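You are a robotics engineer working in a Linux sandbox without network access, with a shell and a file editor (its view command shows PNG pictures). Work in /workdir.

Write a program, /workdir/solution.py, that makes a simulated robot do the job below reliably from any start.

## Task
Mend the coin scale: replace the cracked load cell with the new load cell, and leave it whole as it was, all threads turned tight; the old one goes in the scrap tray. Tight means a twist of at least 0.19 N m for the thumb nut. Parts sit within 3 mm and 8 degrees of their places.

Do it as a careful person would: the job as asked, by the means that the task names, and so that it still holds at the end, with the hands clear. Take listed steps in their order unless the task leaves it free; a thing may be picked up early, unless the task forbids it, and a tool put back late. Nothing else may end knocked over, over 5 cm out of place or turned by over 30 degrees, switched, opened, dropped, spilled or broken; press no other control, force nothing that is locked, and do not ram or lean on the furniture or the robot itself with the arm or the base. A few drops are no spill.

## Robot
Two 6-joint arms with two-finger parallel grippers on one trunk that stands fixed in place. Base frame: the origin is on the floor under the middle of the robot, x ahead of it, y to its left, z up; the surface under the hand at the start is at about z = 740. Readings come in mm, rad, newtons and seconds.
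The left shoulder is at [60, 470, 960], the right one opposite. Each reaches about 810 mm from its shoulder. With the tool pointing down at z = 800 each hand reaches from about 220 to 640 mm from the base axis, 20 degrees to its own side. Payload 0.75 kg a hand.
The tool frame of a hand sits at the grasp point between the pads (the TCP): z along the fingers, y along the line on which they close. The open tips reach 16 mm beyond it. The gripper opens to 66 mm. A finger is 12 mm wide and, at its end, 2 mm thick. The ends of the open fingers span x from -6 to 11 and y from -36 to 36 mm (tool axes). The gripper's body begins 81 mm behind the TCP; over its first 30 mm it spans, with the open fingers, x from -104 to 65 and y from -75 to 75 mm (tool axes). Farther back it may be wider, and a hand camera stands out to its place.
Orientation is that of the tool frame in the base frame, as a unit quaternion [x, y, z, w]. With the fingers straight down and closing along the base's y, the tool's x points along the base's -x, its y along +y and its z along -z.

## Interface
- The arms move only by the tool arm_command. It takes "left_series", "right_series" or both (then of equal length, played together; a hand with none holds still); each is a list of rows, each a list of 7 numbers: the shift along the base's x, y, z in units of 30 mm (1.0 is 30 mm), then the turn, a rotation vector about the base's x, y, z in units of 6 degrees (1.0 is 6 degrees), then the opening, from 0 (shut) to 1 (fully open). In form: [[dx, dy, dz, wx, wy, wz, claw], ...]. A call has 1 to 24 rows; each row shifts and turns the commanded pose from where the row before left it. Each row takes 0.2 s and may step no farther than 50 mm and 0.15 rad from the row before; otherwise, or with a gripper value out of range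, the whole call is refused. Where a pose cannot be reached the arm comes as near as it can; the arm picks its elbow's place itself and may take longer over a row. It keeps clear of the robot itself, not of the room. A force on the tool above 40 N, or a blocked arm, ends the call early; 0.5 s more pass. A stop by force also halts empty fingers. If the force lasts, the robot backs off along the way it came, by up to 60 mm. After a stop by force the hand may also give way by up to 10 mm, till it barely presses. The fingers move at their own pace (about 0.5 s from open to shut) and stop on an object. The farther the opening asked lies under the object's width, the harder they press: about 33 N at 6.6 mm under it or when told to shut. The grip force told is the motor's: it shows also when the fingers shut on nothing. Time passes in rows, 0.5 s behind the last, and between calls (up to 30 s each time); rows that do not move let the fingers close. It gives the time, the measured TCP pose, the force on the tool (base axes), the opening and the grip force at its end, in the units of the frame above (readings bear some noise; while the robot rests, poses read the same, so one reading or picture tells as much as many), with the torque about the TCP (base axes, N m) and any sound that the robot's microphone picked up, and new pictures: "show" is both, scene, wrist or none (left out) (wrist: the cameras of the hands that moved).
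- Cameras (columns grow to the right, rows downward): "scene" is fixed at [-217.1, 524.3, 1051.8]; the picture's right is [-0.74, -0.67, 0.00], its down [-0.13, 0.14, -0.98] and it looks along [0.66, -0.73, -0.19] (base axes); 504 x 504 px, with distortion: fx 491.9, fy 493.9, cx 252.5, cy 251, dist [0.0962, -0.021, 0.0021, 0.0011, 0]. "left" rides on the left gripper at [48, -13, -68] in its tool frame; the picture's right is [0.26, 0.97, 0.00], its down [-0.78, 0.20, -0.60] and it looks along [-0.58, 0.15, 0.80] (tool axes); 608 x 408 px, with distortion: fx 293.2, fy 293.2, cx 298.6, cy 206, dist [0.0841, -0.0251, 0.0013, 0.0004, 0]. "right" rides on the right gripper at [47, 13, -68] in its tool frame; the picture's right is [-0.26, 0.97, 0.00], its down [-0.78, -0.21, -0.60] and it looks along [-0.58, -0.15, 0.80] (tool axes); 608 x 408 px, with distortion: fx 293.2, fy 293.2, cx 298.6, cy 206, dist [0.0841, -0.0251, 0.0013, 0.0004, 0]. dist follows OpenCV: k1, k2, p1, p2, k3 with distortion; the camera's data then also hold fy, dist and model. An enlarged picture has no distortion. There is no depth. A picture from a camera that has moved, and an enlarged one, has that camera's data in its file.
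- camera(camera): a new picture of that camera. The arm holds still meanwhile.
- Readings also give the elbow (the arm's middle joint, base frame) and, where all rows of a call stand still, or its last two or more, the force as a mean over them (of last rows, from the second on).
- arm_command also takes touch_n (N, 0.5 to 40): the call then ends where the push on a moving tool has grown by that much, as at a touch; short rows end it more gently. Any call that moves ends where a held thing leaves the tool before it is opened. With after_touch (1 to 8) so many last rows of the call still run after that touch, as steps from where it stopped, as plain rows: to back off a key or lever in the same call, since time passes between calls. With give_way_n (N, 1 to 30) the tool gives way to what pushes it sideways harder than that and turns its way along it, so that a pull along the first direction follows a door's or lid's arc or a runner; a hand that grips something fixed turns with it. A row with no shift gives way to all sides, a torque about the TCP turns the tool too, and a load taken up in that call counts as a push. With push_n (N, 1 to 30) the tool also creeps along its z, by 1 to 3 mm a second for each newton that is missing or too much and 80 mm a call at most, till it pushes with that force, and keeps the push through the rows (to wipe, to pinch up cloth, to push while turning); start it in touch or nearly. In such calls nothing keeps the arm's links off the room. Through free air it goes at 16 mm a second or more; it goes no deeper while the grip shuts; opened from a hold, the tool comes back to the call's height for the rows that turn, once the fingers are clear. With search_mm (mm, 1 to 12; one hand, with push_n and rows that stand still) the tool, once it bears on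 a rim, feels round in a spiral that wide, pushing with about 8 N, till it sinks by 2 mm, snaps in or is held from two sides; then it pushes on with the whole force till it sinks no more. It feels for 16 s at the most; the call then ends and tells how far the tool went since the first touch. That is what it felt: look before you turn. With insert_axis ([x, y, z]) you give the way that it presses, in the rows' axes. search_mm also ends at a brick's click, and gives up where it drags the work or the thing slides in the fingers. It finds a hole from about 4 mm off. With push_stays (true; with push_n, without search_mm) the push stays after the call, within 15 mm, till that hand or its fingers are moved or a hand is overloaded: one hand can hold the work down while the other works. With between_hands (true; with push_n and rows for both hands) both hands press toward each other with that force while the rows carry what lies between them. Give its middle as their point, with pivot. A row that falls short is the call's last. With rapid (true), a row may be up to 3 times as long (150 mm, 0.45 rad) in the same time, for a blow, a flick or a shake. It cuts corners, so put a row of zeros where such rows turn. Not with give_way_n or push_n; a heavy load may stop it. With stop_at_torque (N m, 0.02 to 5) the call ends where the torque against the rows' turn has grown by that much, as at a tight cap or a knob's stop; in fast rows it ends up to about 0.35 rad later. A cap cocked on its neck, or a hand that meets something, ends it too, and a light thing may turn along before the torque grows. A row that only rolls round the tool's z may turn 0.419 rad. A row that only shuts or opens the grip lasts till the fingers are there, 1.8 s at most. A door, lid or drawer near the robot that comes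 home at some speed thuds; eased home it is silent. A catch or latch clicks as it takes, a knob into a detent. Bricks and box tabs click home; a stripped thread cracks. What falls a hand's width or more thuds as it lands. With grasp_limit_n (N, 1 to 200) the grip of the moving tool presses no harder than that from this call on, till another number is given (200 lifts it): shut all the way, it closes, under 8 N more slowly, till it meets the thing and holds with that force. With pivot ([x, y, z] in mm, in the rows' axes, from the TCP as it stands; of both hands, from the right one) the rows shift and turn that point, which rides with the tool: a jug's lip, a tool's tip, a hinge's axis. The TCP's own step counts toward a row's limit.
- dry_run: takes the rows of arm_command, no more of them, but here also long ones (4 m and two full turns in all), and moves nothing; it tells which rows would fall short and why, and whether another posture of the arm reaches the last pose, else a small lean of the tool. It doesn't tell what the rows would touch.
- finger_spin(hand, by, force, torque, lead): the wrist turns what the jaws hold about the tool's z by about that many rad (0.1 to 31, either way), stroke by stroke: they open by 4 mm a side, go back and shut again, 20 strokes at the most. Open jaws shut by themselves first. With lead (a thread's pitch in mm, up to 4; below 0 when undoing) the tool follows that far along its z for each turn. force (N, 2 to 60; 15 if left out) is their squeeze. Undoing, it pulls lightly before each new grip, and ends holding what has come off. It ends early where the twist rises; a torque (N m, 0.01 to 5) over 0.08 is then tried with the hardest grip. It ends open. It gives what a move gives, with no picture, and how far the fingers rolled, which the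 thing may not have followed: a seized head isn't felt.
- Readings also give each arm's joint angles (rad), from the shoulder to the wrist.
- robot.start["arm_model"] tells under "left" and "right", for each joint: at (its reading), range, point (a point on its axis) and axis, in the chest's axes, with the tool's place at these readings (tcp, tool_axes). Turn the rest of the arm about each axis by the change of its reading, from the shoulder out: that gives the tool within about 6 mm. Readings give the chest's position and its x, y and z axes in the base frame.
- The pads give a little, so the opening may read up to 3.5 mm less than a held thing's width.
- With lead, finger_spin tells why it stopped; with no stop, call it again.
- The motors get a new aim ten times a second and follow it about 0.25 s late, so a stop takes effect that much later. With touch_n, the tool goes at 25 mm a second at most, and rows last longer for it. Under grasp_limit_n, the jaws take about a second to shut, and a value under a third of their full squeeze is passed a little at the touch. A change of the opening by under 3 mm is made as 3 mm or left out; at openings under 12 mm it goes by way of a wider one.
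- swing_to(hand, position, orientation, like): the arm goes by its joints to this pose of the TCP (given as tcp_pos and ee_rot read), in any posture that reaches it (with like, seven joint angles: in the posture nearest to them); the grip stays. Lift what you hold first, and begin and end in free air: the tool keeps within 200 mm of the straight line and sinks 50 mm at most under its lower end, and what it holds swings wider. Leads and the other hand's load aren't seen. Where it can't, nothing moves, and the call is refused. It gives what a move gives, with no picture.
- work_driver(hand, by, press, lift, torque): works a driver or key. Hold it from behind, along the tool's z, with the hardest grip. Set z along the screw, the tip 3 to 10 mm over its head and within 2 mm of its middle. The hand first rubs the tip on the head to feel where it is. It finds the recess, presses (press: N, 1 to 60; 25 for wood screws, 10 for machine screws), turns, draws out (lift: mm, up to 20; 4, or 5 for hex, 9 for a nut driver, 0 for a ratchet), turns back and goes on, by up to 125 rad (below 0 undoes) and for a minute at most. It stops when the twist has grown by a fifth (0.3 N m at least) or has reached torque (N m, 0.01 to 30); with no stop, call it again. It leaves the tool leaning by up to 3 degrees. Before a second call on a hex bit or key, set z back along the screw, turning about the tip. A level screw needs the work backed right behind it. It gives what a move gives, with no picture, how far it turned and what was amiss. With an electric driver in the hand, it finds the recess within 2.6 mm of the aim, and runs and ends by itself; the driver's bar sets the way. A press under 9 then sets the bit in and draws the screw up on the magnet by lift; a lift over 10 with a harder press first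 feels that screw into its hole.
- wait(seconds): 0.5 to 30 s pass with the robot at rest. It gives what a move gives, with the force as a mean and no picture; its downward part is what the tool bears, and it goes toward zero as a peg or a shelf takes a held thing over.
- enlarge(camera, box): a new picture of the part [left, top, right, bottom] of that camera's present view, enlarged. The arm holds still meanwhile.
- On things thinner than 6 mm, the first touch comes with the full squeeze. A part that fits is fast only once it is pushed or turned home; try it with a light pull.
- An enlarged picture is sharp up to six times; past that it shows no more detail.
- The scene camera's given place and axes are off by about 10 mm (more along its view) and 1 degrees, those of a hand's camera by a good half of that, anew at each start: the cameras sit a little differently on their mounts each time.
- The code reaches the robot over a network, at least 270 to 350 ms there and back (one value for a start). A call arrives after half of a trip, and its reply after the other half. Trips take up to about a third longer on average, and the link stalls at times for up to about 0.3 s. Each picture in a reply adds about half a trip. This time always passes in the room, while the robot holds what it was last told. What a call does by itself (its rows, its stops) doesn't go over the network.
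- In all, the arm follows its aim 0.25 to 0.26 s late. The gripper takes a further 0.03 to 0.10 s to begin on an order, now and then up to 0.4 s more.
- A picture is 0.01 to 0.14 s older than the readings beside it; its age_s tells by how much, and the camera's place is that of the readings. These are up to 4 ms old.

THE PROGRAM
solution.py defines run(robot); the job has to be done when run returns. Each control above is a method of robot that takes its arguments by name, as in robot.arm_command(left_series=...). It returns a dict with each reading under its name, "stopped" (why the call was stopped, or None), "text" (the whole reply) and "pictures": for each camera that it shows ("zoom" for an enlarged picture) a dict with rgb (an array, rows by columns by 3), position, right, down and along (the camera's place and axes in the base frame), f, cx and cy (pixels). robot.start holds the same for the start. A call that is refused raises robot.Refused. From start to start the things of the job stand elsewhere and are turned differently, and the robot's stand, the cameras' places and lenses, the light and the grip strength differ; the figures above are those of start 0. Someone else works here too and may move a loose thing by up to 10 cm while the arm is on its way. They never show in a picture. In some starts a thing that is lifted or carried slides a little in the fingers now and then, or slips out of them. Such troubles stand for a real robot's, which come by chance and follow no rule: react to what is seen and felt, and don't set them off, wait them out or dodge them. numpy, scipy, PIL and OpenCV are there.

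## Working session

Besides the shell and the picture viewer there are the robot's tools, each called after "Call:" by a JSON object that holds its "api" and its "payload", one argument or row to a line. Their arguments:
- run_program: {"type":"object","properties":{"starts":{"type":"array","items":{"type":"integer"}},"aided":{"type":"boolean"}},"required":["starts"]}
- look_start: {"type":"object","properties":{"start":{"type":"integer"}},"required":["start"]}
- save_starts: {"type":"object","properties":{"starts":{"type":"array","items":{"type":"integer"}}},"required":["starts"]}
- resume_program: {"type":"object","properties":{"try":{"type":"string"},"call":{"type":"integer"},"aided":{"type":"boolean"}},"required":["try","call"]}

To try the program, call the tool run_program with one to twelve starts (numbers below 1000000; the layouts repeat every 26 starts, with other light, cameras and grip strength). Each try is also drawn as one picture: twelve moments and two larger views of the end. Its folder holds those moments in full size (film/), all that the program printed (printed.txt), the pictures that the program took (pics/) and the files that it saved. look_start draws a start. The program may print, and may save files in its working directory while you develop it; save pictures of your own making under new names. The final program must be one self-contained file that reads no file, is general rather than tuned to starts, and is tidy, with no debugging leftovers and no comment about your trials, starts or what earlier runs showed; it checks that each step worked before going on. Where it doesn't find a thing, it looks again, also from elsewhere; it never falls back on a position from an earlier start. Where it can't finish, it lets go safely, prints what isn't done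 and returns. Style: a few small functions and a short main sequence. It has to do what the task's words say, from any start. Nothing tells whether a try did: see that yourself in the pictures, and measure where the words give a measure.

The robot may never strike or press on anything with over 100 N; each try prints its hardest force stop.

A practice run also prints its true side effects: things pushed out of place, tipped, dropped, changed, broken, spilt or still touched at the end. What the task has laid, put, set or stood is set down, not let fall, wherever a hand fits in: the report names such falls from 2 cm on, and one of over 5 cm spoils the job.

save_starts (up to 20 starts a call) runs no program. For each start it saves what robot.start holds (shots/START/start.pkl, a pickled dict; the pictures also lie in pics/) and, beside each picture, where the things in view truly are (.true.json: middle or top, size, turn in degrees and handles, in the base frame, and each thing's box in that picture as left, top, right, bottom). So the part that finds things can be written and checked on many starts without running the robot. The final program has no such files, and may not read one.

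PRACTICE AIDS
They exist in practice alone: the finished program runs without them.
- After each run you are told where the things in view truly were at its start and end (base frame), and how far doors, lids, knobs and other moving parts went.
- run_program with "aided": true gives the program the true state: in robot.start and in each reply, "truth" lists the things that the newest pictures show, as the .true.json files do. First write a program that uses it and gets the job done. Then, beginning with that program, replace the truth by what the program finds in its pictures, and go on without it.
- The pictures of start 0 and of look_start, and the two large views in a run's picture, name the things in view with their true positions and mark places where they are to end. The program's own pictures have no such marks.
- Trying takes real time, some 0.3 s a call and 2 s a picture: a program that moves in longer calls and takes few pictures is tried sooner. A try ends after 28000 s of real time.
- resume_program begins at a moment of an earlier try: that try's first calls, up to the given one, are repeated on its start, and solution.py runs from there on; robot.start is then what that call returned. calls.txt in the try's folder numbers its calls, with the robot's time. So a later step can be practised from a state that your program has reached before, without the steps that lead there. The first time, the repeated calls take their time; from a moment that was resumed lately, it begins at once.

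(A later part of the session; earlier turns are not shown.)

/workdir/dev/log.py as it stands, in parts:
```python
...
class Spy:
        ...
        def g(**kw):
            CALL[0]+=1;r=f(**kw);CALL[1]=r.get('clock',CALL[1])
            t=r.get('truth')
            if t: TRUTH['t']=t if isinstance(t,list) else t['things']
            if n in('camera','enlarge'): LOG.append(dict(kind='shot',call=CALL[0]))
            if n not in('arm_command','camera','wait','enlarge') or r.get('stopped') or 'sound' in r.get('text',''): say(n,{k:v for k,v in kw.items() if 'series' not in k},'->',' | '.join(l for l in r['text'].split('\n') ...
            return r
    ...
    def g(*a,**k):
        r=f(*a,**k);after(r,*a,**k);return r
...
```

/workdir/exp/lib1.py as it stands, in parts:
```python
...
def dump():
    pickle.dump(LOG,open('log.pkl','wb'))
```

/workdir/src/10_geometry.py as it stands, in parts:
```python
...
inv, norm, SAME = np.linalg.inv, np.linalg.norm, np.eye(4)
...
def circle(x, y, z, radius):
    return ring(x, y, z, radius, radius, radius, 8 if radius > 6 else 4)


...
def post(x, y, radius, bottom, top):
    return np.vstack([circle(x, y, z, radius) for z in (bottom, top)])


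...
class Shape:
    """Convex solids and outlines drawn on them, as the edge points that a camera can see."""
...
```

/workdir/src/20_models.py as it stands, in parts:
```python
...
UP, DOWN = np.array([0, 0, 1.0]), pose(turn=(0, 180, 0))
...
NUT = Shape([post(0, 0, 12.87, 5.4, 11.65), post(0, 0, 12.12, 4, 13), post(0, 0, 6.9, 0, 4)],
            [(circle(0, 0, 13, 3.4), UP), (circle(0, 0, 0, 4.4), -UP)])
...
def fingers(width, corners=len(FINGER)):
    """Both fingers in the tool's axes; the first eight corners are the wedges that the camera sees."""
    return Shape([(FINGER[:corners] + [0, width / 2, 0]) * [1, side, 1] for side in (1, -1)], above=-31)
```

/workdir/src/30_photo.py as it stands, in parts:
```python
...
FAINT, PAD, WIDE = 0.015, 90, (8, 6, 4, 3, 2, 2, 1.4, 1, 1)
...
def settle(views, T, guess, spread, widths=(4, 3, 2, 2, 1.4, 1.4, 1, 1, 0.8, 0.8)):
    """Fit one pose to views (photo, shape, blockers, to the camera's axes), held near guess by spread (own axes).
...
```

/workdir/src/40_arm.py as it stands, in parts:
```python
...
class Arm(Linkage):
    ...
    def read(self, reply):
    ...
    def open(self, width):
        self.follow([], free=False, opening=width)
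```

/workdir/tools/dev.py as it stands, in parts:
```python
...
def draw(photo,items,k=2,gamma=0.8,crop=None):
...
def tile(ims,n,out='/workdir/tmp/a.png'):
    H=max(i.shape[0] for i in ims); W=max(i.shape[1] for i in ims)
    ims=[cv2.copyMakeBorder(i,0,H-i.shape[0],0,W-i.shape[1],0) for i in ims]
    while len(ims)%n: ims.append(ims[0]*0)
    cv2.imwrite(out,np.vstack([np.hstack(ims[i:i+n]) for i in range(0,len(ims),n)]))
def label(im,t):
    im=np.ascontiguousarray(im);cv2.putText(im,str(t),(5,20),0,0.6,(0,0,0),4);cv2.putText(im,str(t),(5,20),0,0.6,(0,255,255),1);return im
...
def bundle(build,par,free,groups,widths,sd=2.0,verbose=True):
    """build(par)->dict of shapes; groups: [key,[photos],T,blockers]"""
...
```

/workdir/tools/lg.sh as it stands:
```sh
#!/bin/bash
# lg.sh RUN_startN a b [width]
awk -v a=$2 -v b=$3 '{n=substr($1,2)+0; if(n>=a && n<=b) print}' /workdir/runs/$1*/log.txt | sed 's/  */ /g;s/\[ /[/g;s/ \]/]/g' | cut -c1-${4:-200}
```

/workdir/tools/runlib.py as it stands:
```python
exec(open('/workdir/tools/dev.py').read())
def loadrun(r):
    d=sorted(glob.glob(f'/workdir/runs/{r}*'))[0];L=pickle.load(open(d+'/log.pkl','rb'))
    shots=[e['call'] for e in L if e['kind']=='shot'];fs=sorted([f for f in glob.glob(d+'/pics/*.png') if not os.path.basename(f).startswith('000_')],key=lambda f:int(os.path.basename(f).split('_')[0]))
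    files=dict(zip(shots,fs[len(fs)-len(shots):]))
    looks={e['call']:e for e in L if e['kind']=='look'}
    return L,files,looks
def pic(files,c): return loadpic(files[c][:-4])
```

```bash
cd /workdir; for s in 55 56 60 61; do echo "== $s"; grep -E "TRIAL|OVER thumb|SEARCH|ROSE|TROUBLE|SPINNER" runs/026_start$s/log.txt | sed 's/  */ /g;s/\[ /[/g' | cut -c1-330; done
```

```text
== 55
[68 143s] SPINNER left lean 0 span 320 middle 320
[108 228s] TRIAL 0 0 0
[116 235s] OVER thumb nut depth 3 [0.5 -0.35 9.44 -0.42 -0.33 -0.01]
[118 246s] SEARCH 11.2s left joints allow a turn about the tool's z of: [5.76, -0.175] | the left tool went since the first touch: [-0.1, -0.6, -3.4] | stopped in row 2 (left hand): it sank and bears again, or is held from two sides; the commanded pose is now the measured one F [-6.3 4.9 -3.5] M [-0.09 -0.13 -0.03]
[119 246s] OVER thumb nut depth 3 [0.7 -0.63 2.45 -1.94 -0.77 0.31]
[121 249s] ROSE 9.3
[122 249s] TRIAL 1 3 0
[129 255s] OVER thumb nut depth 3 [3.62 -0.1 10.39 0.11 0.14 -0.11]
[131 274s] SEARCH 19.8s left joints allow a turn about the tool's z of: [5.76, -0.175] | the left tool went since the first touch: [8.6, -6.1, -9.2] | stopped in row 2 (left hand): it sank and bears again, or is held from two sides; the commanded pose is now the measured one F [-2. 1.7 -0.1] M [-0.04 -0.1 0. ]
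[132 274s] OVER thumb nut depth 3 [14.1 -7.22 -3.26 9.74 6.78 -0.44]
[134 277s] ROSE 6.3
[135 277s] TRIAL 2 0 3
[152 296s] OVER thumb nut depth 3 [0.24 3.73 10.3 -0.06 -0.25 0.12]
[154 311s] SEARCH 15.3s left joints allow a turn about the tool's z of: [5.76, -0.349] | the left tool went since the first touch: [-3.6, -0.5, -3.0] | stopped in row 2 (left hand): it sank and bears again, or is held from two sides; the commanded pose is now the measured one F [0.5 -2. 4. ] M [0.07 -0.15 0.05]
[155 311s] OVER thumb nut depth 3 [0.29 -0.49 1.22 -1.96 -0.79 -0.62]
[157 313s] ROSE 8.3
[158 313s] TRIAL 3 -3 0
[165 320s] OVER thumb nut depth 3 [-2.51 0.11 8.88 -0.65 0.26 -0.01]
[167 330s] SEARCH 9.7s left joints allow a turn about the tool's z of: [5.76, -0.349] | the left tool went since the first touch: [0.4, -0.4, -2.2] | stopped in row 2 (left hand): it sank and bears again, or is held from two sides; the commanded pose is now the measured one F [-1.7 1.1 3.3] M [0.1 -0.26 0.02]
[168 330s] OVER thumb nut depth 3 [0.1 -0.38 1.16 -1.65 -0.32 -0.09]
[170 333s] ROSE 7.4
[171 333s] TRIAL 4 0 -3
[183 344s] OVER thumb nut depth 3 [0.32 -3.25 9.07 -0.52 -0.4 0.09]
[185 358s] SEARCH 13.5s left joints allow a turn about the tool's z of: [5.76, -0.349] | the left tool went since the first touch: [3.6, -3.3, -5.9] | stopped in row 2 (left hand): it sank and bears again, or is held from two sides; the commanded pose is now the measured one F [-0.3 0.1 -0.6] M [0.02 -0.03 0.06]
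[186 358s] OVER thumb nut depth 3 [6.71 -8.84 -0.41 4.89 3.77 0.67]
[188 360s] ROSE 7.2
[189 360s] TRIAL 5 3 3
[197 369s] OVER thumb nut depth 3 [3.65 3.04 8.72 0.05 -0.09 0.24]
[199 387s] SEARCH 17.2s left joints allow a turn about the tool's z of: [5.585, -0.349] | the left tool went since the first touch: [7.5, -3.3, -5.7] | stopped in row 2 (left hand): it sank and bears again, or is held from two sides; the commanded pose is now the measured one F [-2. 1.1 -0.1] M [0. -0.04 0.02]
[200 387s] OVER thumb nut depth 3 [16.6 -3.37 -4.96 2.72 1.17 0.59]
[202 389s] ROSE 7.3
[203 389s] TRIAL 6 -3 -3
[209 396s] OVER thumb nut depth 3 [-2.61 -2.86 8.4 0.6 0.27 0.31]
[211 416s] SEARCH 20.3s left joints allow a turn about the tool's z of: [5.585, -0.524] | the left tool went since the first touch: [8.6, -0.1, -5.8] F [6.6 -5.5 4.4] M [0.04 0.15 0.05]
[212 416s] OVER thumb nut depth 3 [10.82 -7.02 -1.16 -1.93 -1.87 1.74]
[214 419s] ROSE 0.7
[217 423s] ROSE 2.0
[220 427s] ROSE 1.2
[223 431s] ROSE 0.3
== 56
[63 129s] SPINNER right lean 26 span 100 middle 400
[166 350s] TRIAL 0 0 0
[178 363s] OVER thumb nut depth 3 [-0.47 -0.08 9.15 0.2 0.07 -0.19]
[180 376s] SEARCH 13.3s right joints allow a turn about the tool's z of: [4.189, -1.745] | the right tool went since the first touch: [-2.8, -3.4, -3.8] | stopped in row 2 (right hand): it sank and bears again, or is held from two sides; the commanded pose is now the measured one F [-5.9 -3.2 -1.6] M [0.14 -0.15 0. ]
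[181 376s] OVER thumb nut depth 3 [-0.33 -2.37 1.07 -1.65 -0.19 0.66]
[183 379s] ROSE 6.4
[184 379s] TRIAL 1 3 0
[196 391s] OVER thumb nut depth 3 [2.44 -0.13 10.09 0.38 -0.42 0.09]
[198 406s] SEARCH 14.9s right joints allow a turn about the tool's z of: [4.189, -1.745] | the right tool went since the first touch: [5.0, 5.1, -8.6] | stopped in row 2 (right hand): it sank and bears again, or is held from two sides; the commanded pose is now the measured one F [-6.5 -3.6 -0.5] M [0.09 -0.1 -0.02]
[199 406s] OVER thumb nut depth 3 [11.71 8.66 -4.89 -1.63 -1.07 -0.68]
[201 408s] ROSE 7.1
[202 408s] TRIAL 2 0 3
[215 422s] OVER thumb nut depth 3 [0.53 3.2 10.08 0.41 0.21 -0.15]
[217 439s] SEARCH 16.7s right joints allow a turn about the tool's z of: [4.189, -1.745] | the right tool went since the first touch: [5.0, 7.2, -9.3] | stopped in row 2 (right hand): it sank and bears again, or is held from two sides; the commanded pose is now the measured one F [-6.3 -4.9 0.6] M [0.07 -0.06 0.03]
[218 439s] OVER thumb nut depth 3 [8.71 12.18 -5.34 -1.48 -0.37 -0.52]
[220 442s] ROSE 7.1
[221 442s] TRIAL 3 -3 0
[229 452s] OVER thumb nut depth 3 [-3.29 -0.34 8.48 0.05 0.87 -0.41]
[231 470s] SEARCH 17.9s right joints allow a turn about the tool's z of: [4.363, -1.571] | the right tool went since the first touch: [3.3, 10.6, -9.4] | stopped in row 2 (right hand): it sank and bears again, or is held from two sides; the commanded pose is now the measured one F [-3.6 -2.2 0.9] M [0.05 -0.05 -0.01]
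[232 470s] OVER thumb nut depth 3 [4.76 14.03 -5.35 -2.15 -0.32 -0.41]
[234 472s] ROSE 8.6
[235 472s] TRIAL 4 0 -3
[241 479s] OVER thumb nut depth 3 [-0.14 -3.22 7.15 0.3 -0.17 0.21]
[243 500s] SEARCH 20.3s right joints allow a turn about the tool's z of: [4.538, -1.571] | the right tool went since the first touch: [0.0, -0.2, -1.0] F [3.2 1.6 6.8] M [-0.1 0.1 0.07]
[244 500s] OVER thumb nut depth 3 [-0.17 -1.12 0.39 0.18 -0.26 0.24]
[246 502s] ROSE 0.6
[249 506s] ROSE 0.4
[252 511s] ROSE 3.0
[255 515s] ROSE 2.7
== 60
[70 151s] SPINNER left lean 26 span 100 middle 310
[171 380s] TRIAL 0 0 0
[174 383s] OVER thumb nut depth 3 [-0.19 -0.16 7.21 0.06 -0.42 0.26]
[176 402s] SEARCH 19.3s left joints allow a turn about the tool's z of: [4.014, -1.92] | the left tool went since the first touch: [10.6, -6.4, -9.6] | stopped in row 2 (left hand): it sank and bears again, or is held from two sides; the commanded pose is now the measured one F [4.1 -5.4 0.7] M [0.1 0.05 -0.01]
[177 402s] OVER thumb nut depth 3 [13.35 -10.01 -5.42 -1.14 4.99 -0.48]
[179 405s] ROSE 10.6
[180 405s] TRIAL 1 3 0
[192 421s] OVER thumb nut depth 3 [2.77 0.42 7.6 0.08 0.28 0.13]
[194 430s] SEARCH 9.7s left joints allow a turn about the tool's z of: [4.189, -1.745] | the left tool went since the first touch: [2.6, -2.6, -5.0] | stopped in row 2 (left hand): it sank and bears again, or is held from two sides; the commanded pose is now the measured one F [2.8 -4.2 -0.4] M [0.08 0.06 0.04]
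[195 430s] OVER thumb nut depth 3 [7.85 -5.25 -0.6 -0.78 4.98 -0.15]
[197 434s] ROSE 10.4
[198 434s] TRIAL 2 0 3
[212 449s] OVER thumb nut depth 3 [0.61 3.32 10.29 0.8 -0.6 -0.09]
[214 465s] SEARCH 15.2s left joints allow a turn about the tool's z of: [4.363, -1.571] | the left tool went since the first touch: [-4.4, 0.8, -3.3] | stopped in row 2 (left hand): it sank and bears again, or is held from two sides; the commanded pose is now the measured one F [-0.6 1. -0.7] M [-0.25 -0.02 -0.04]
[215 465s] OVER thumb nut depth 3 [-0.28 -0.02 0.16 0.13 0.57 -0.04]
[217 468s] ROSE 9.0
[218 468s] TRIAL 3 -3 0
[232 484s] OVER thumb nut depth 3 [-2.46 0.42 7.69 0.28 -0.35 -0. ]
[234 497s] SEARCH 12.5s left joints allow a turn about the tool's z of: [4.538, -1.571] | the left tool went since the first touch: [-1.5, 2.9, -2.7] | stopped in row 2 (left hand): it sank and bears again, or is held from two sides; the commanded pose is now the measured one F [-0.4 -4.3 3.1] M [0.07 0.14 0.11]
[235 497s] OVER thumb nut depth 3 [-0.2 -0.14 0.13 -0.32 0.68 0.18]
[237 500s] ROSE 12.4
[238 500s] TRIAL 4 0 -3
[244 506s] OVER thumb nut depth 3 [0.16 -2.66 7.94 0.59 0.17 -0.03]
[246 521s] SEARCH 15.3s left joints allow a turn about the tool's z of: [4.538, -1.571] | the left tool went since the first touch: [-0.1, 3.7, -2.8] | stopped in row 2 (left hand): it sank and bears again, or is held from two sides; the commanded pose is now the measured one F [-0.4 -0.2 0.8] M [-0.19 0. -0.04]
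[247 521s] OVER thumb nut depth 3 [0.13 0.05 -0.07 -0.06 0.68 -0.16]
[249 524s] ROSE 8.7
[250 524s] TRIAL 5 3 3
[256 531s] OVER thumb nut depth 3 [2.64 3.09 9.53 -0.47 0.21 -0.21]
[258 552s] SEARCH 21.3s left joints allow a turn about the tool's z of: [4.538, -1.396] | the left tool went since the first touch: [8.2, -3.0, -5.1] F [-1.5 4.7 7.1] M [-0.01 -0.01 -0.06]
[259 552s] OVER thumb nut depth 3 [13.41 -2.86 -1.69 -2.28 4.21 0.61]
[261 555s] ROSE 0.6
[264 560s] ROSE 0.2
[267 564s] ROSE 0.5
[270 569s] ROSE 0.7
== 61
[69 147s] SPINNER left lean 20 span 150 middle 315
[136 317s] TRIAL 0 0 0
[139 320s] OVER thumb nut depth 3 [-0.17 0.22 8.27 0.07 0. -0.08]
[141 331s] SEARCH 11.1s left joints allow a turn about the tool's z of: [4.363, -1.571] | the left tool went since the first touch: [-2.3, 1.3, -3.3] | stopped in row 2 (left hand): it sank and bears again, or is held from two sides; the commanded pose is now the measured one F [-0.5 1.2 1.9] M [-0.18 -0.13 -0.06]
[142 331s] OVER thumb nut depth 3 [-1.1 -1.17 0.68 -0.86 0.79 0.1 ]
[144 333s] ROSE 6.0
[145 333s] TRIAL 1 3 0
[150 339s] OVER thumb nut depth 3 [3.41 0.04 8.5 -0.05 0.01 0.16]
[152 359s] SEARCH 20.2s left joints allow a turn about the tool's z of: [4.538, -1.396] | the left tool went since the first touch: [0.2, -3.1, -4.0] F [-1.4 5.8 7.4] M [-0.03 -0.1 -0.02]
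[153 359s] OVER thumb nut depth 3 [6.69 -6.31 0.14 -1.77 -1.27 0.81]
[155 361s] ROSE 0.1
[158 366s] ROSE 0.5
[161 370s] ROSE 0.2
[164 374s] ROSE 0.2
```

```bash
cd /workdir; tools/lg.sh 026_start54 108 126 190; echo; tools/lg.sh 026_start63 60 67 200
```

```text
[109 230s] move right 12 to [28.04 66.77 83.42] err [0.33 -0.13 0.86 -0.38 -0.33 -0.06] bend 0.58 F [-11.9 -8.8 2.6] M [-0.04 -0.16 -0.05] w 24.6 {'opening': 0} 
[109 230s] SWING 100 step 9 down 0.0 -> yaw 450.0 off [0.37 -0.1 0.55 -0.33 -0.27 0.]
[110 234s] move right 9 to [22.82 72.91 84.27] err [-0.09 0.71 -0.04 -0.03 0.07 0.05] bend 0.55 F [-6.5 -8. 0.4] M [0.01 0.03 0.07] w 37.4 {'opening': np.int64(38)} 
[110 234s] SWING -100 step 12 down 0.0 -> yaw 350.0 off [-0.09 0.72 0.51 -0.03 0.07 0.]
[111 234s] scale right share 0.79 miss [0.19 -0.16 -0.52 -0.18 0.04 -0.18] sd [0.14 0.13 0.18 0.09 0.12 0.08] 
[111 234s] spot thumb nut True share 0.70 n 188 moved [-0.62 0.21 0.35 0.43 0.53 0.] at [27.32 72.26 62.57 0.43 0.53 0.]
[111 234s] HEIGHT 3.77 True yaw 350.04817384660976
[112 238s] move right 12 to [27.93 66.81 84.18] err [0.4 -0.78 -0.51 -0.4 -0.33 -0.03] bend 0.59 F [-10.2 -6.6 2.4] M [-0.06 -0.16 -0.07] w 24.2 {'opening': 0} 
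[112 238s] SWING 100 step 9 down 0.0 -> yaw 450.1 off [0.33 -0.71 -0.4 -0.26 -0.36 -0.]
[113 242s] move right 9 to [22.82 72.91 83.67] err [-0.19 0.12 0. -0.1 -0.01 0.27] bend 0.57 F [-7.5 -8.2 0.] M [0. 0.03 0.07] w 38.2 {'opening': np.int64(38)} 
[113 242s] SWING -100 step 12 down 0.0 -> yaw 350.3 off [-0.19 0.14 -0.39 -0.09 -0.01 0.]
[114 242s] scale right share 0.79 miss [0.1 -0.04 0.35 0.01 -0.07 0.08] sd [0.14 0.13 0.18 0.09 0.12 0.08] 
[114 242s] spot thumb nut True share 0.71 n 188 moved [-0.75 0.2 0.34 0.26 0.75 0.] at [27.16 72.23 62.91 0.26 0.75 0.]
[114 242s] HEIGHT 4.11 True yaw 350.26988795131996
[115 247s] move right 12 to [27.93 66.77 83.7] err [0.5 0.15 3.1 0.09 -0.34 -0.19] bend 0.59 F [-10.4 -6.9 2.9] M [-0.04 -0.17 -0.12] w 24.6 {'opening': 0} 
[115 247s] SWING 100 step 9 down 0.0 -> yaw 449.8 off [0.45 0.18 2.4 0.08 -0.29 0.]
[116 250s] move right 9 to [22.82 72.91 86.4] err [-0.28 0.97 -0.34 0.1 0.03 0.13] bend 0.56 F [-6.4 -7.3 0.2] M [-0.01 0.01 0.03] w 37.8 {'opening': np.int64(38)} 
[116 250s] SWING -100 step 12 down 0.0 -> yaw 350.1 off [-0.27 0.98 1.66 0.1 0.03 0.]
[117 250s] scale right share 0.78 miss [-0.34 0.01 -0.06 -0.03 -0.12 0.06] sd [0.14 0.13 0.18 0.1 0.12 0.08] 
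[117 250s] spot thumb nut True share 0.70 n 189 moved [-0.74 0.24 0.32 0.34 0.55 0.] at [27.2 72.28 63.22 0.34 0.55 0.]
[117 250s] HEIGHT 4.42 True yaw 350.1286856370261
[119 255s] move right 12 to [28.17 66.74 86.06] err [0.17 -0.51 1.72 -0.26 -0.4 -0.23] bend 0.59 F [-12.2 -7.8 3.7] M [-0.04 -0.16 -0.08] w 24.6 {'opening': 0} 
[119 255s] SWING 100 step 9 down 0.0 -> yaw 449.7 off [0.37 -0.51 3.06 -0.24 -0.31 -0.]
[120 258s] move right 9 to [22.82 72.91 86.72] err [1.4 0.4 0.34 -0.08 0. -0.12] bend 0.54 F [-7.6 -7.8 0.1] M [0. 0.02 0.04] w 38.2 {'opening': np.int64(38)} 
[120 258s] SWING -100 step 12 down 0.0 -> yaw 349.9 off [1.4 0.39 2.34 -0.08 0. -0.]
[121 258s] scale right share 0.79 miss [-0.18 -0.48 -0.07 -0.07 -0.04 -0.2] sd [0.15 0.13 0.19 0.1 0.12 0.09] 
[121 258s] spot thumb nut True share 0.72 n 188 moved [-0.61 0.28 0.2 0.33 0.72 -0.] at [27.31 72.31 63.42 0.33 0.72 -0.]
[121 258s] HEIGHT 4.62 True yaw 349.88102311175504
[122 261s] move right 4 to [22.83 72.92 84.92] err [0.98 1.08 0.99 0.25 -0.03 -0.55] bend 0.54 F [-8.3 -8.6 0.] M [0.02 -0.03 0.01] w 38.2 
[123 262s] move right 1 to [22.94 73.05 85.91] err [0.76 1.18 5.83 0.25 -0.05 -0.24] bend 0.52 F [-6. -5.8 -0.3] M [0.04 -0.06 -0.06] w 38.2 
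[124 263s] move right 3 to [22.84 72.94 84.92] err [1.84 0.35 0.65 -0.06 -0.42 -0.11] bend 0.55 F [-6.2 -5.5 1.9] M [-0.06 0.05 0.02] w 38.2 
[125 264s] move right 1 to [22.88 72.99 85.57] err [1.27 0.04 4.5 -0.1 -0.14 -0.29] bend 0.53 F [-7.6 -8.7 -0.4] M [0.03 -0.02 -0.04] w 38.2 
[125 264s] TROUBLE the right hand cannot get to its place ['_run_code', '<module>', 'run', 'main', 'undo', 'regrip', 'trim']
[125 264s] Traceback (most recent call last):
[125 264s] cpu 27.643049487000003

[60 130s] open right 0 -> 29.4 32.8 F [-2.2 -2. -0.3] M [0.14 -0.01 0.05] at [-0.1 -27.07 72.12]
[61 132s] move right 6 to [-0.1 -27.1 95.13] err [-0.7 -0.4 -0.3 0. 0.14 -0.01] bend 0.75 F [-0.3 0.2 -3.] M [0.06 -0.06 0.07] w 29.4 
[62 132s] scale right share 0.85 miss [-0.07 0.23 0.08 -0.33 0.01 -0.08] sd [0.34 0.36 0.31 0.33 0.19 0.22] 
[62 132s] spot scoop carrier held True share 0.76 n 117 moved [-0.3 -0.11 -0.74 -0.86 0.35 -0.03] at [-0.66 -25.71 73.38 0.27 -0.7 0.07]
[63 137s] move right 18 to [-3.88 -281.77 51.45] err [-0.81 1.21 0.13 -0.03 0.13 0.03] bend 1.62 F [1. 1.4 2.] M [-0.06 0.07 -0.01] w 29.4 
[64 137s] scale not seen, share 0.00 0
[64 137s] spot scoop carrier held True share 0.81 n 108 moved [-0.32 0.16 2.25 0.94 -3.81 0.57] at [-5.28 -280.31 27.83 -3.74 1.94 -0.37]
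[65 140s] move right 6 to [-4.2 -281.8 20.7] err [-0.24 0.07 2.31 -0.23 0.08 0.1] bend 1.67 F [-5.9 -1.5 7.4] M [-0.17 0.2 -0.05] w 29.4 
[66 142s] move right 3 to [-4.87 -281.74 48.99] err [-0.47 -0.81 -1.2 -0.2 0.34 -0.09] bend 1.67 F [-0.4 -0.9 -3.4] M [0.03 -0.08 0.02] w 42.5 {'opening': np.float64(42.0)} 
[67 142s] scale not seen, share 0.00 0
[67 142s] spot scoop carrier True share 0.76 n 125 moved [-0.82 -1.95 -3.14 -0.93 0.32 0.87] at [-5.14 -282.09 -3.84 -0.93 0.33 0.97]
[67 142s] TROUBLE the scoop carrier does not lie as it did ['main', 'put_aside', 'bring', 'set_down', 'lower', 'spot_lying', 'lose']
[67 142s] Traceback (most recent call last):
[67 142s] cpu 25.542055045999998
```

```bash
cd /workdir; export OMP_NUM_THREADS=1; cat > tmp/z1.py <<'EOF'
exec(open('/workdir/tools/runlib.py').read())
L,files,looks=loadrun('026_start54')
for e in L:
    if e['kind']=='move' and e['call']>95: print(e['call'],e['n'],'free',e['free'],'rub',e['rub'][:3],'sag',1000*e['sag'][:3],'lag',e['lag'][:3],'err',1000*(e['q']-e['goal'])[:3],'F',e['F'])
ims=[]
for n,tags in ((55,('above 0','after 0')),(56,('above 0','after 0')),(60,('above 2','after 2')),(61,('above 0','after 0'))):
    L,files,looks=loadrun(f'026_start{n}')
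    for e in L:
        if e['kind']=='zoom' and e['tag'] in tags:
            ph=pic(files,e['call']);ims.append(label(draw(ph,[(NUT,e['T'])] if 'after' in e['tag'] else [],k=1),f"{n} {e['tag']}"))
    for e in [e for e in L if e['kind']=='zoom' and e['tag']=='stud'][1:2]:
        ph=pic(files,e['call']);ims.append(label(draw(ph,[(NUT,e['T'])],k=1),f"{n} {e['tag']}"))
tile(ims,3)
EOF
python3 tmp/z1.py
```

```text
98 12 free False rub [0.93 1.07 1.14] sag [-1.6   2.61 -0.63] lag [-1.  1. -1.] err [ 3.38 -6.07  6.79] F [-10.4  -7.5   1.5]
99 9 free True rub [0.93 1.07 1.14] sag [-1.57  2.32 -0.83] lag [ 1.  1. -1.] err [ 0.31  3.82 -4.87] F [-7.1 -9.1  0.9]
101 12 free False rub [0.93 1.07 1.14] sag [-1.57  2.32 -0.83] lag [-1.  1. -1.] err [ 0.68 -1.67  1.45] F [-11.4  -5.7   1.8]
102 9 free True rub [0.94 1.07 1.14] sag [-1.34  2.28 -0.86] lag [ 1.  1. -1.] err [-2.36  4.33 -9.48] F [-6.7 -7.9  0.4]
104 1 free True rub [0.93 1.07 1.14] sag [-1.32  2.29 -0.86] lag [0.   0.49 0.  ] err [ 0.1   4.61 -7.95] F [-6.2 -5.9 -0.4]
105 12 free False rub [0.93 1.07 1.14] sag [-1.32  2.29 -0.86] lag [-1.  1. -1.] err [ 1.27 -7.37  7.36] F [-12.2  -8.6   3.8]
106 9 free True rub [0.93 1.07 1.14] sag [-1.27  2.17 -0.77] lag [ 1.  1. -1.] err [-0.95  2.98 -3.06] F [-7.4 -8.6  1.6]
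109 12 free False rub [0.93 1.07 1.14] sag [-1.27  2.17 -0.77] lag [-1.  1. -1.] err [ 2.3  -1.97 -1.04] F [-11.9  -8.8   2.6]
110 9 free True rub [0.93 1.07 1.14] sag [-1.36  2.1  -0.77] lag [ 1.  1. -1.] err [ 0.69  3.84 -7.75] F [-6.5 -8.   0.4]
112 12 free False rub [0.93 1.07 1.14] sag [-1.36  2.1  -0.77] lag [-1.  1. -1.] err [ 1.34 -1.89  3.4 ] F [-10.2  -6.6   2.4]
113 9 free True rub [0.93 1.07 1.14] sag [-1.45  2.09 -0.82] lag [ 1.  1. -1.] err [ 0.39 -1.08  2.23] F [-7.5 -8.2  0. ]
115 12 free False rub [0.93 1.07 1.14] sag [-1.45  2.09 -0.82] lag [-1.  1. -1.] err [ 0.62 -8.02  5.67] F [-10.4  -6.9   2.9]
116 9 free True rub [0.93 1.07 1.14] sag [-1.58  2.06 -0.73] lag [ 1.  1. -1.] err [ 0.82  1.63 -2.3 ] F [-6.4 -7.3  0.2]
119 12 free False rub [0.93 1.07 1.14] sag [-1.58  2.06 -0.73] lag [-1.  1. -1.] err [ 1.82 -8.28  9.04] F [-12.2  -7.8   3.7]
120 9 free True rub [0.93 1.07 1.14] sag [-1.47  2.03 -0.64] lag [ 1.  1. -1.] err [ -0.91   9.45 -19.68] F [-7.6 -7.8  0.1]
122 4 free True rub [0.93 1.07 1.14] sag [-1.5   2.22 -0.39] lag [ 0.31  1.   -1.  ] err [ -0.02   8.32 -19.77] F [-8.3 -8.6  0. ]
123 1 free True rub [0.93 1.07 1.14] sag [-1.56  2.14 -0.46] lag [ 0.   -0.28  0.  ] err [ -0.08   0.31 -20.29] F [-6.  -5.8 -0.3]
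124 3 free True rub [0.93 1.07 1.14] sag [-1.55  2.29 -0.15] lag [ 0.07  1.   -1.  ] err [  0.07   5.45 -10.74] F [-6.2 -5.5  1.9]
125 1 free True rub [0.94 1.07 1.14] sag [-1.52  2.25 -0.17] lag [0.  0.3 0. ] err [ -0.28   2.87 -20.03] F [-7.6 -8.7 -0.4]
```

View /workdir/tmp/a.png

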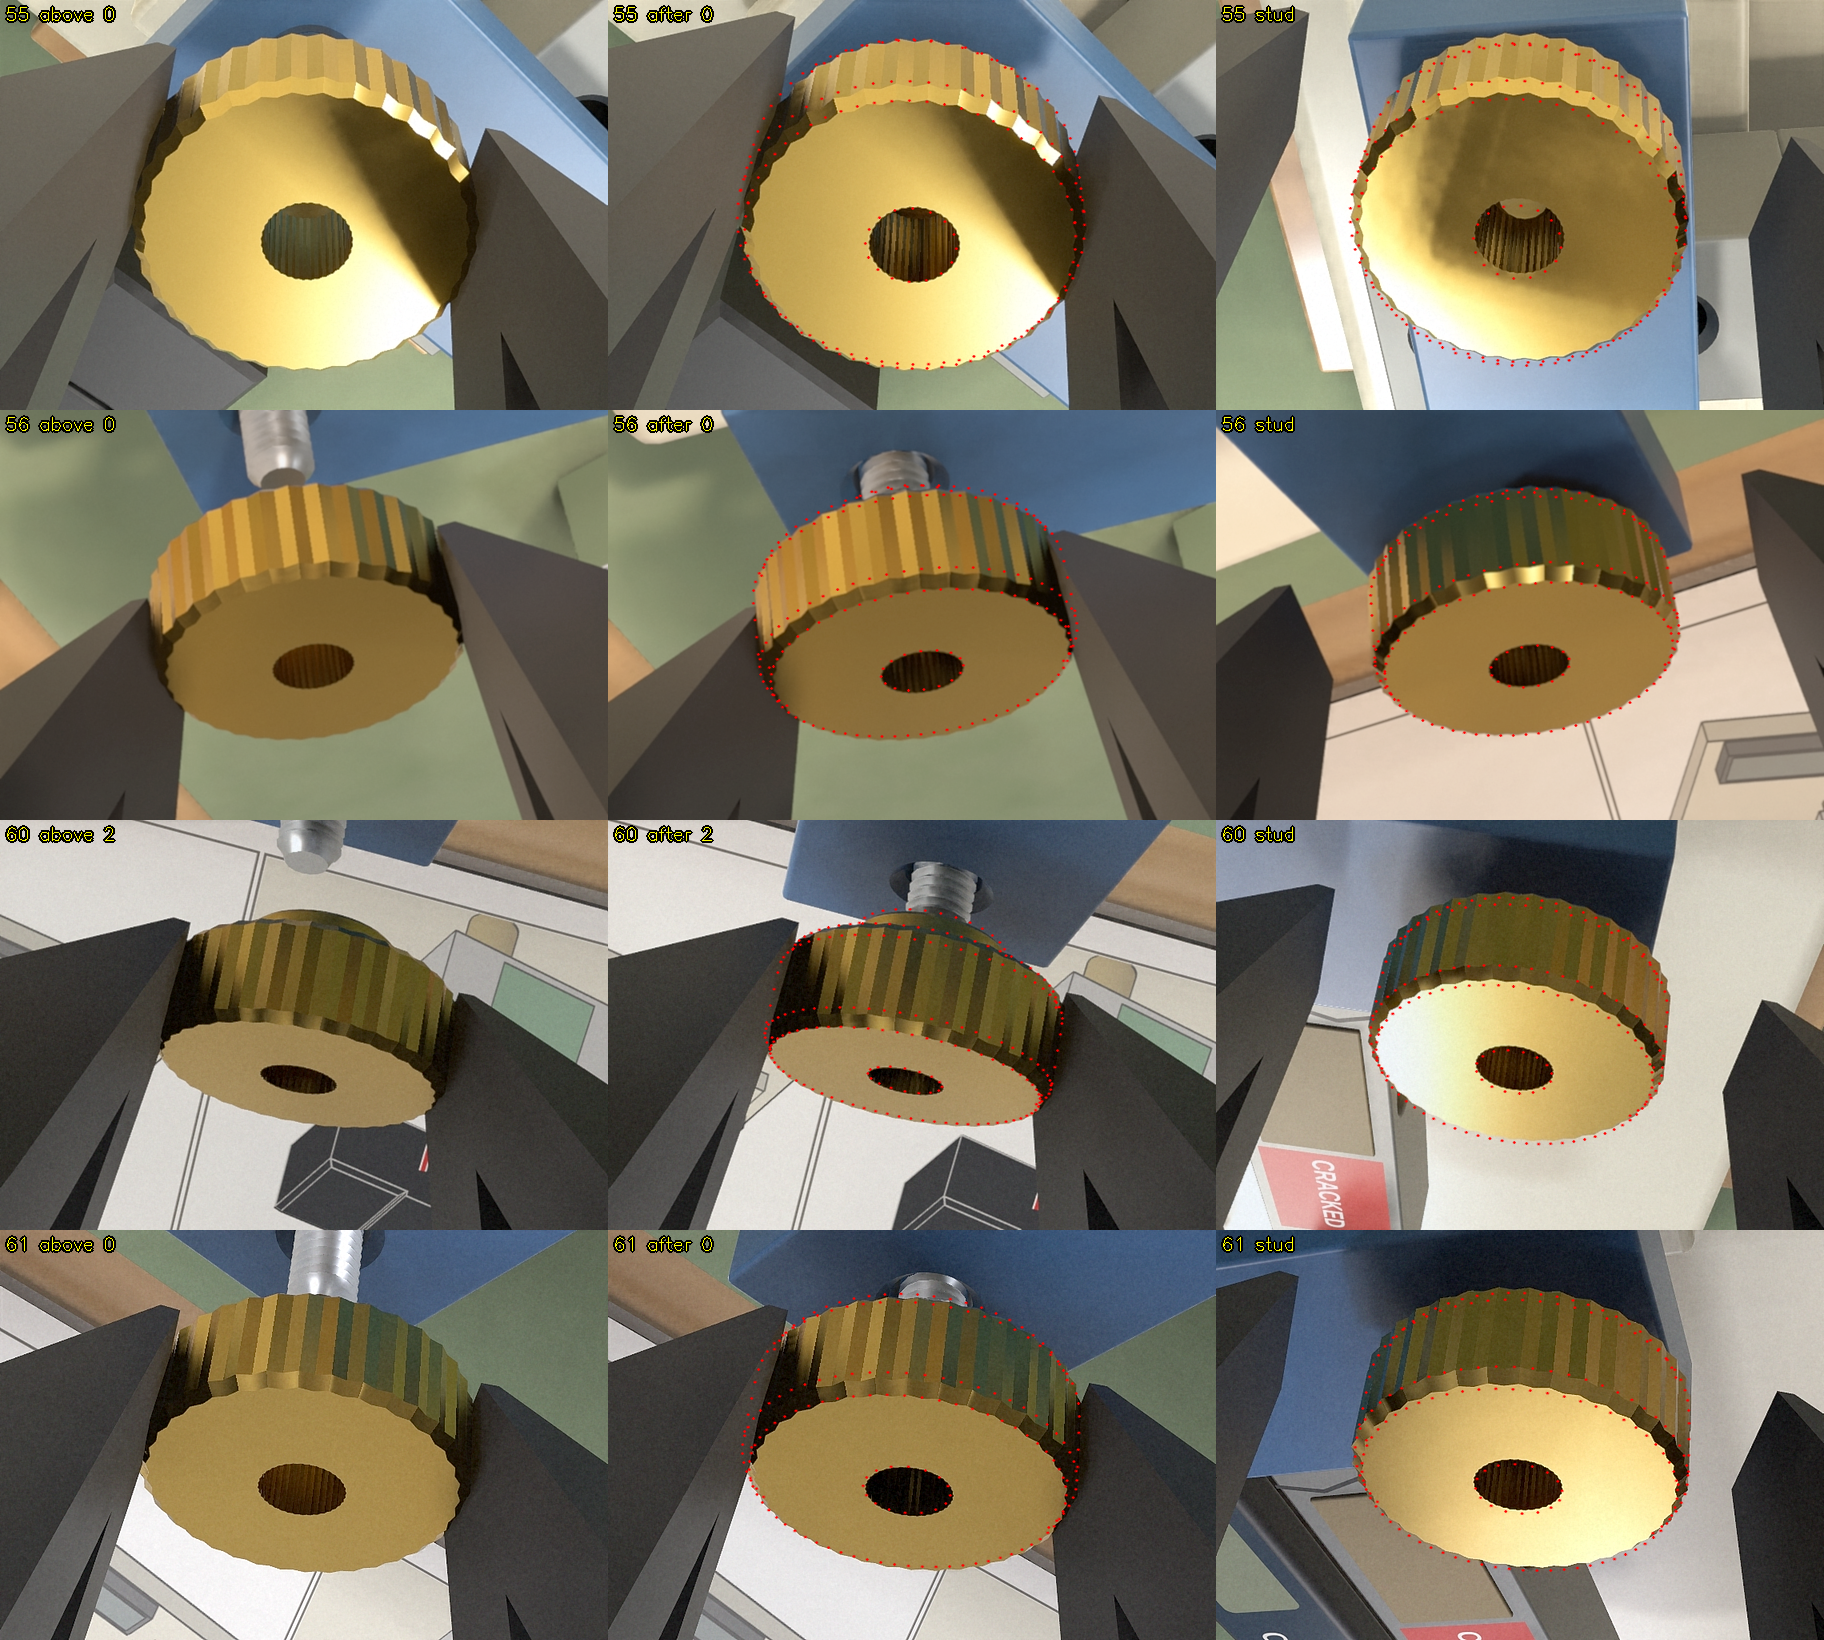

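```bash
cd /workdir; export OMP_NUM_THREADS=1; cat > tmp/z2.py <<'EOF'
exec(open('/workdir/tools/runlib.py').read())
D=[]
for n in (54,55,56,60,61):
    L,files,looks=loadrun(f'026_start{n}')
    for e in L:
        if e['kind']=='zoom': D.append(dict(e,n=n,ph=pic(files,e['call']),bl=[(fingers(round(e['width'])),e['mount'],1.0)]))
def build(p):
    return {'n':Shape([np.vstack([circle(0,0,p['z1'],p['R']),circle(0,0,p['z2'],p['R']),circle(0,0,13,p['r']),circle(0,0,p['z0'],p['r0'])]),post(0,0,p['c'],p['zc'],p['z0'])],[(circle(0,0,13,p['b']),UP)],spacing=0.8)}
if __name__=='__main__':
    par=dict(R=12.8,z1=5.3,z2=11.7,r=12.12,r0=12.12,z0=4,c=6.9,zc=0,b=3.4)
    G=[]
    for d in D[::2]:
        T,share,_=settle([(d['ph'],build(par)['n'],d['bl'],SAME)],d['T'],d['T'],(3,3,3,3,3,0.1),WIDE)
        G.append(['n',[d['ph']],T,d['bl']])
    print(len(G))
    par=bundle(build,par,['R','z1','z2','r0','z0','c','b'],G,(3,2.5,2,2,1.5,1.5),sd=0.5)
    pickle.dump(par,open('tmp/nutpar.pkl','wb'))
    tile([draw(g[1][0],[(build(par)['n'],g[2],g[3])],k=1) for g in G[::len(G)//9][:9]],3)
EOF
time python3 tmp/z2.py
```

```text
40
3 rms 1.005 maxstep 0.3
2.5 rms 0.873 maxstep 0.15
2 rms 0.803 maxstep 0.06
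2 rms 0.771 maxstep 0.04
1.5 rms 0.751 maxstep 0.04
1.5 rms 0.737 maxstep 0.05
{'R': (12.96, 0.0), 'z1': (4.86, 0.01), 'z2': (11.8, 0.01), 'r0': (12.63, 0.02), 'z0': (4.44, 0.01), 'c': (6.61, 0.01), 'b': (3.44, 0.0)}
real	0m7.722s
user	0m6.961s
sys	0m0.683s
```

View /workdir/tmp/a.png

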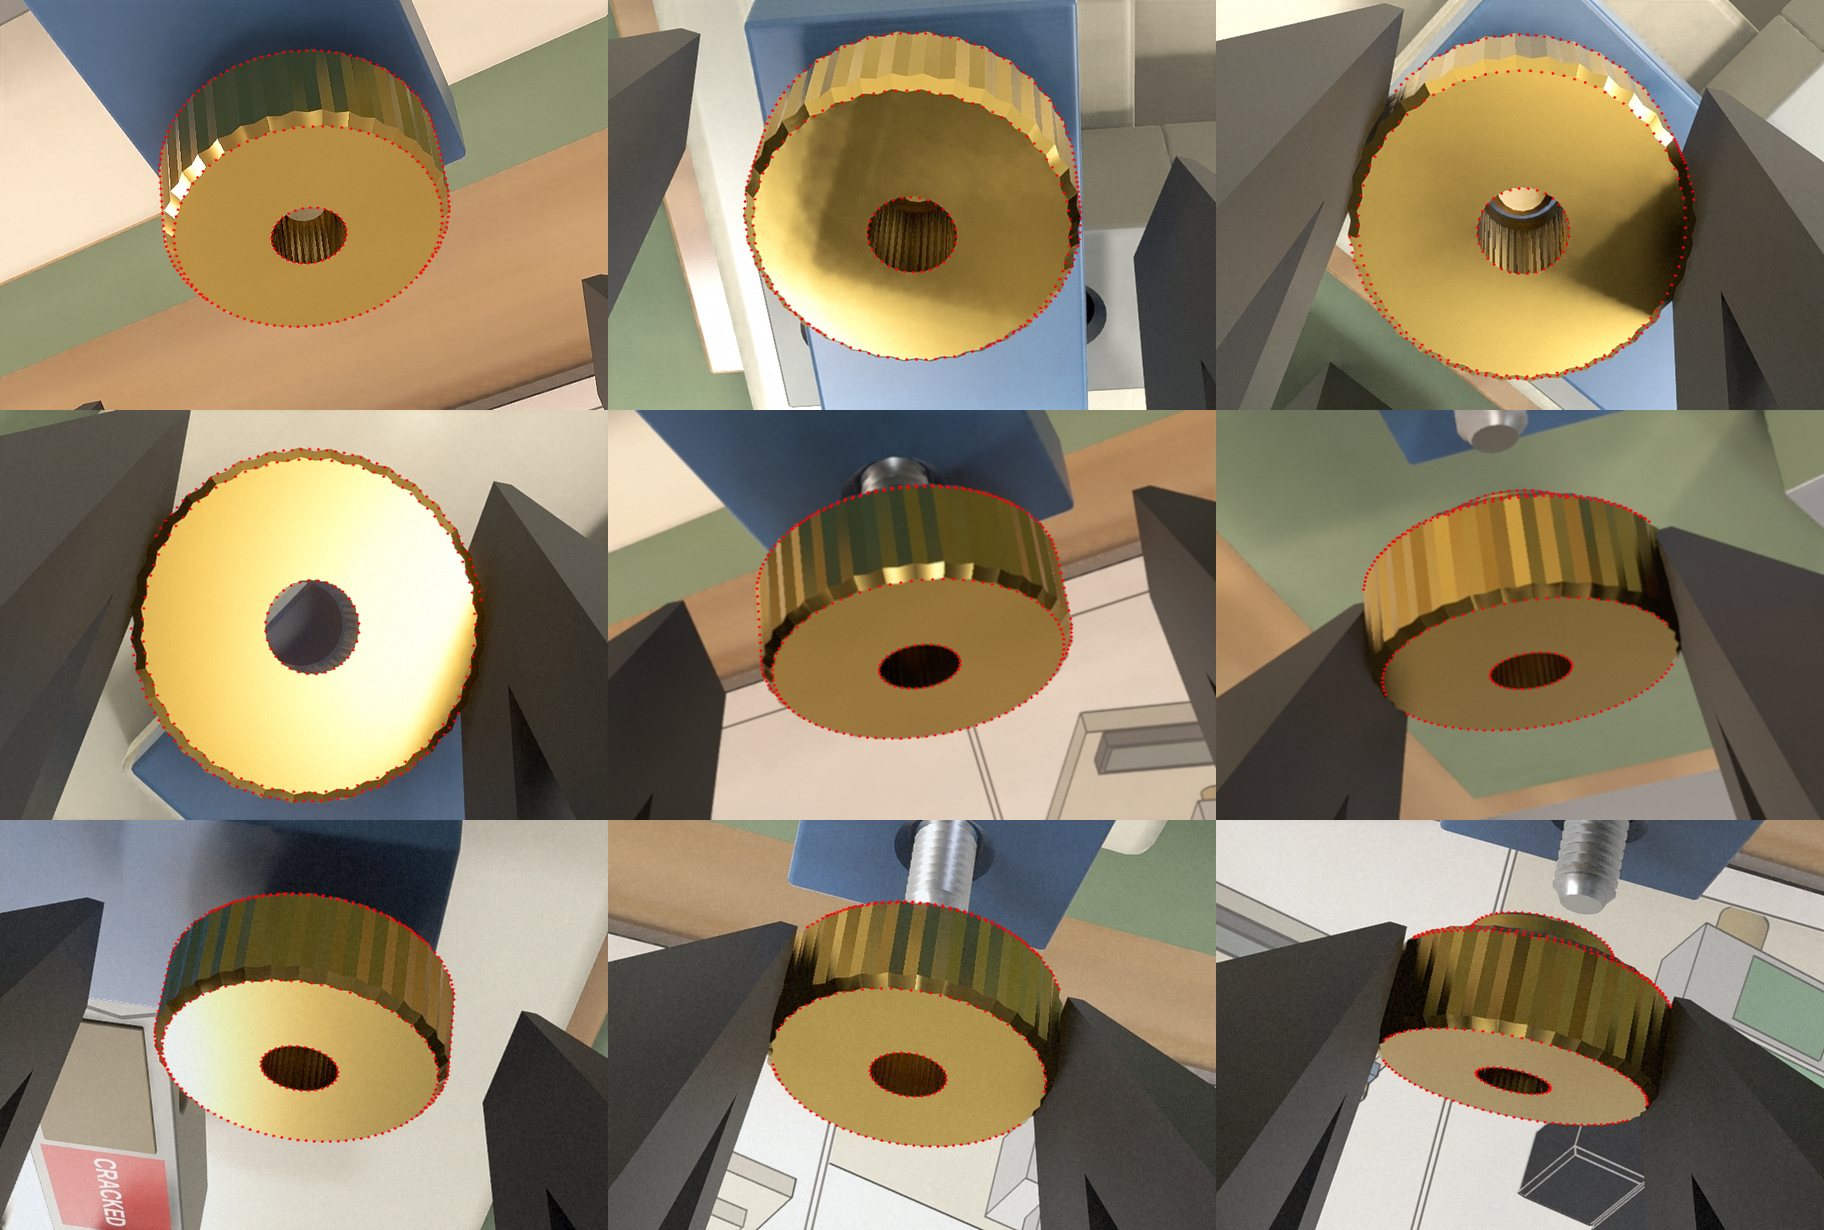

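```bash
cd /workdir; export OMP_NUM_THREADS=1; cat > tmp/z3.py <<'EOF'
__name__='x';exec(open('/workdir/tmp/z2.py').read())
def model(k,sp=1.2):
    R,r,b=12.96*k,12.12*k,3.44*k;z=lambda v:13-(13-v)*k
    return Shape([np.vstack([post(0,0,R,z(4.95),z(11.8)),post(0,0,r,4,13)]),post(0,0,6.9,0,4)],[(circle(0,0,13,b),UP)],spacing=sp)
ENG={55:(0,2,3),56:(0,4),60:(2,3,4),61:(0,)}
RUN={n:loadrun(f'026_start{n}') for n in (54,55,56,60,61)}
for k in (1,0.984):
  M=model(k);print('k',k);rows={}
  for d in D:
    if d['tag']=='stud' or d['tag'] in ['after %d'%i for i in ENG.get(d['n'],())]:
        out=[]
        for ph,w in ((d['ph'],WIDE),(pic(RUN[d['n']][1],d['look']),(4,3,2,2,1.4,1.4,1,1,.8,.8))):
            T,share,_=settle([(ph,M,d['bl'],SAME)],d['T'],d['T'],(3,3,3,3,3,0.1),w)
            W=inv(d['view'])@T;cam=inv(d['view'])[:3,3];u=(d['seat'][:3,3]-cam)*[1,1,0];u/=norm(u);o=W[:3,3]-d['seat'][:3,3]
            out+=[o@u,o@np.cross(UP,u),o[2],np.degrees(W[:3,2]@u),np.degrees(W[:3,2]@np.cross(UP,u)),share]
        rows.setdefault((d['n'],d['tag'][:4]),[]).append(out)
  for key,v in rows.items():
    v=np.array(v);print(key,len(v),'zoom',v.mean(0)[:6],'sd',v.std(0)[[0,1,3]],'| 1x',v.mean(0)[6:],v.std(0)[[6,7,9]], 'z0 %.2f'%v[0,2])
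EOF
time python3 tmp/z3.py
```

```text
k 1
(54, 'stud') 6 zoom [-0.36 -0.02  2.45  0.02 -0.04  0.77] sd [0.04 0.15 0.15] | 1x [-0.41 -0.09  2.16 -0.2   0.36  0.75] [0.55 0.17 1.67] z0 0.88
(55, 'stud') 3 zoom [ 0.02  0.1   2.54  0.06 -0.19  0.8 ] sd [0.12 0.07 0.07] | 1x [ 0.    0.14  2.25  0.2  -0.69  0.81] [0.07 0.03 0.06] z0 0.44
(55, 'afte') 3 zoom [ 0.37  0.06  6.63 -0.16  0.18  0.75] sd [0.13 0.15 0.06] | 1x [ 0.02 -0.05  6.64  0.97 -0.29  0.76] [0.12 0.13 0.19] z0 6.91
(56, 'stud') 9 zoom [-0.36 -0.01  3.46  0.09 -0.    0.74] sd [0.06 0.08 0.06] | 1x [-0.38 -0.02  3.19  0.85  0.21  0.72] [0.32 0.07 0.47] z0 0.63
(56, 'afte') 2 zoom [-0.39  0.08  6.28 -0.48 -0.01  0.73] sd [0.23 0.02 0.34] | 1x [-1.02  0.02  6.4  -0.01  0.05  0.73] [0.33 0.05 0.67] z0 6.43
(60, 'stud') 8 zoom [-0.67  0.01  3.15  0.06 -0.11  0.82] sd [0.05 0.03 0.02] | 1x [-0.21  0.05  2.82 -0.21 -0.23  0.8 ] [0.14 0.04 0.09] z0 0.47
(60, 'afte') 3 zoom [-0.07  0.09  6.21 -0.34 -0.06  0.75] sd [0.07 0.04 0.12] | 1x [-0.13  0.    6.06  0.06 -0.24  0.74] [0.09 0.02 0.05] z0 6.28
(61, 'stud') 6 zoom [-0.42 -0.04  3.35  0.21 -0.01  0.81] sd [0.03 0.05 0.04] | 1x [-0.37 -0.02  3.13  0.25  0.03  0.81] [0.12 0.04 0.02] z0 0.64
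(61, 'afte') 1 zoom [-0.41 -0.02  6.18  0.11  0.09  0.8 ] sd [0. 0. 0.] | 1x [-0.91 -0.15  6.3   0.72  0.09  0.78] [0. 0. 0.] z0 6.18
k 0.984
(54, 'stud') 6 zoom [-1.55 -0.01  3.31 -0.   -0.05  0.76] sd [0.06 0.15 0.16] | 1x [-1.6  -0.09  3.02 -0.14  0.37  0.75] [0.47 0.18 1.52] z0 2.14
(55, 'stud') 3 zoom [-0.77  0.1   3.87  0.06 -0.19  0.79] sd [0.12 0.07 0.07] | 1x [-0.77  0.14  3.57  0.17 -0.69  0.81] [0.08 0.02 0.07] z0 2.03
(55, 'afte') 3 zoom [-0.25  0.09  7.88 -0.19  0.07  0.75] sd [0.03 0.13 0.08] | 1x [-0.6  -0.03  7.89  0.97 -0.33  0.76] [0.12 0.14 0.19] z0 8.09
(56, 'stud') 9 zoom [-1.63 -0.    4.29  0.08 -0.02  0.73] sd [0.07 0.08 0.06] | 1x [-1.54 -0.01  3.97  0.76  0.2   0.72] [0.3  0.07 0.45] z0 1.83
(56, 'afte') 2 zoom [-1.75  0.08  6.84 -0.41 -0.01  0.68] sd [0.11 0.03 0.2 ] | 1x [-1.8  -0.02  6.75 -0.26  0.12  0.72] [0.45 0.05 0.68] z0 7.13
(60, 'stud') 8 zoom [-1.99  0.01  4.09  0.04 -0.11  0.81] sd [0.03 0.03 0.03] | 1x [-1.44  0.05  3.72 -0.28 -0.24  0.81] [0.15 0.03 0.1 ] z0 1.83
(60, 'afte') 3 zoom [-1.22  0.1   6.56 -0.3  -0.08  0.65] sd [0.51 0.07 0.11] | 1x [-0.82  0.01  6.28 -0.18 -0.19  0.72] [0.05 0.02 0.06] z0 6.79
(61, 'stud') 6 zoom [-1.56 -0.04  4.23  0.2  -0.01  0.8 ] sd [0.03 0.05 0.04] | 1x [-1.46 -0.02  3.98  0.2   0.02  0.81] [0.1  0.04 0.02] z0 1.90
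(61, 'afte') 1 zoom [-1.56 -0.    6.94  0.08  0.07  0.78] sd [0. 0. 0.] | 1x [-1.95 -0.19  6.98  0.62  0.22  0.78] [0. 0. 0.] z0 6.94
real	0m8.955s
user	0m8.202s
sys	0m0.660s
```

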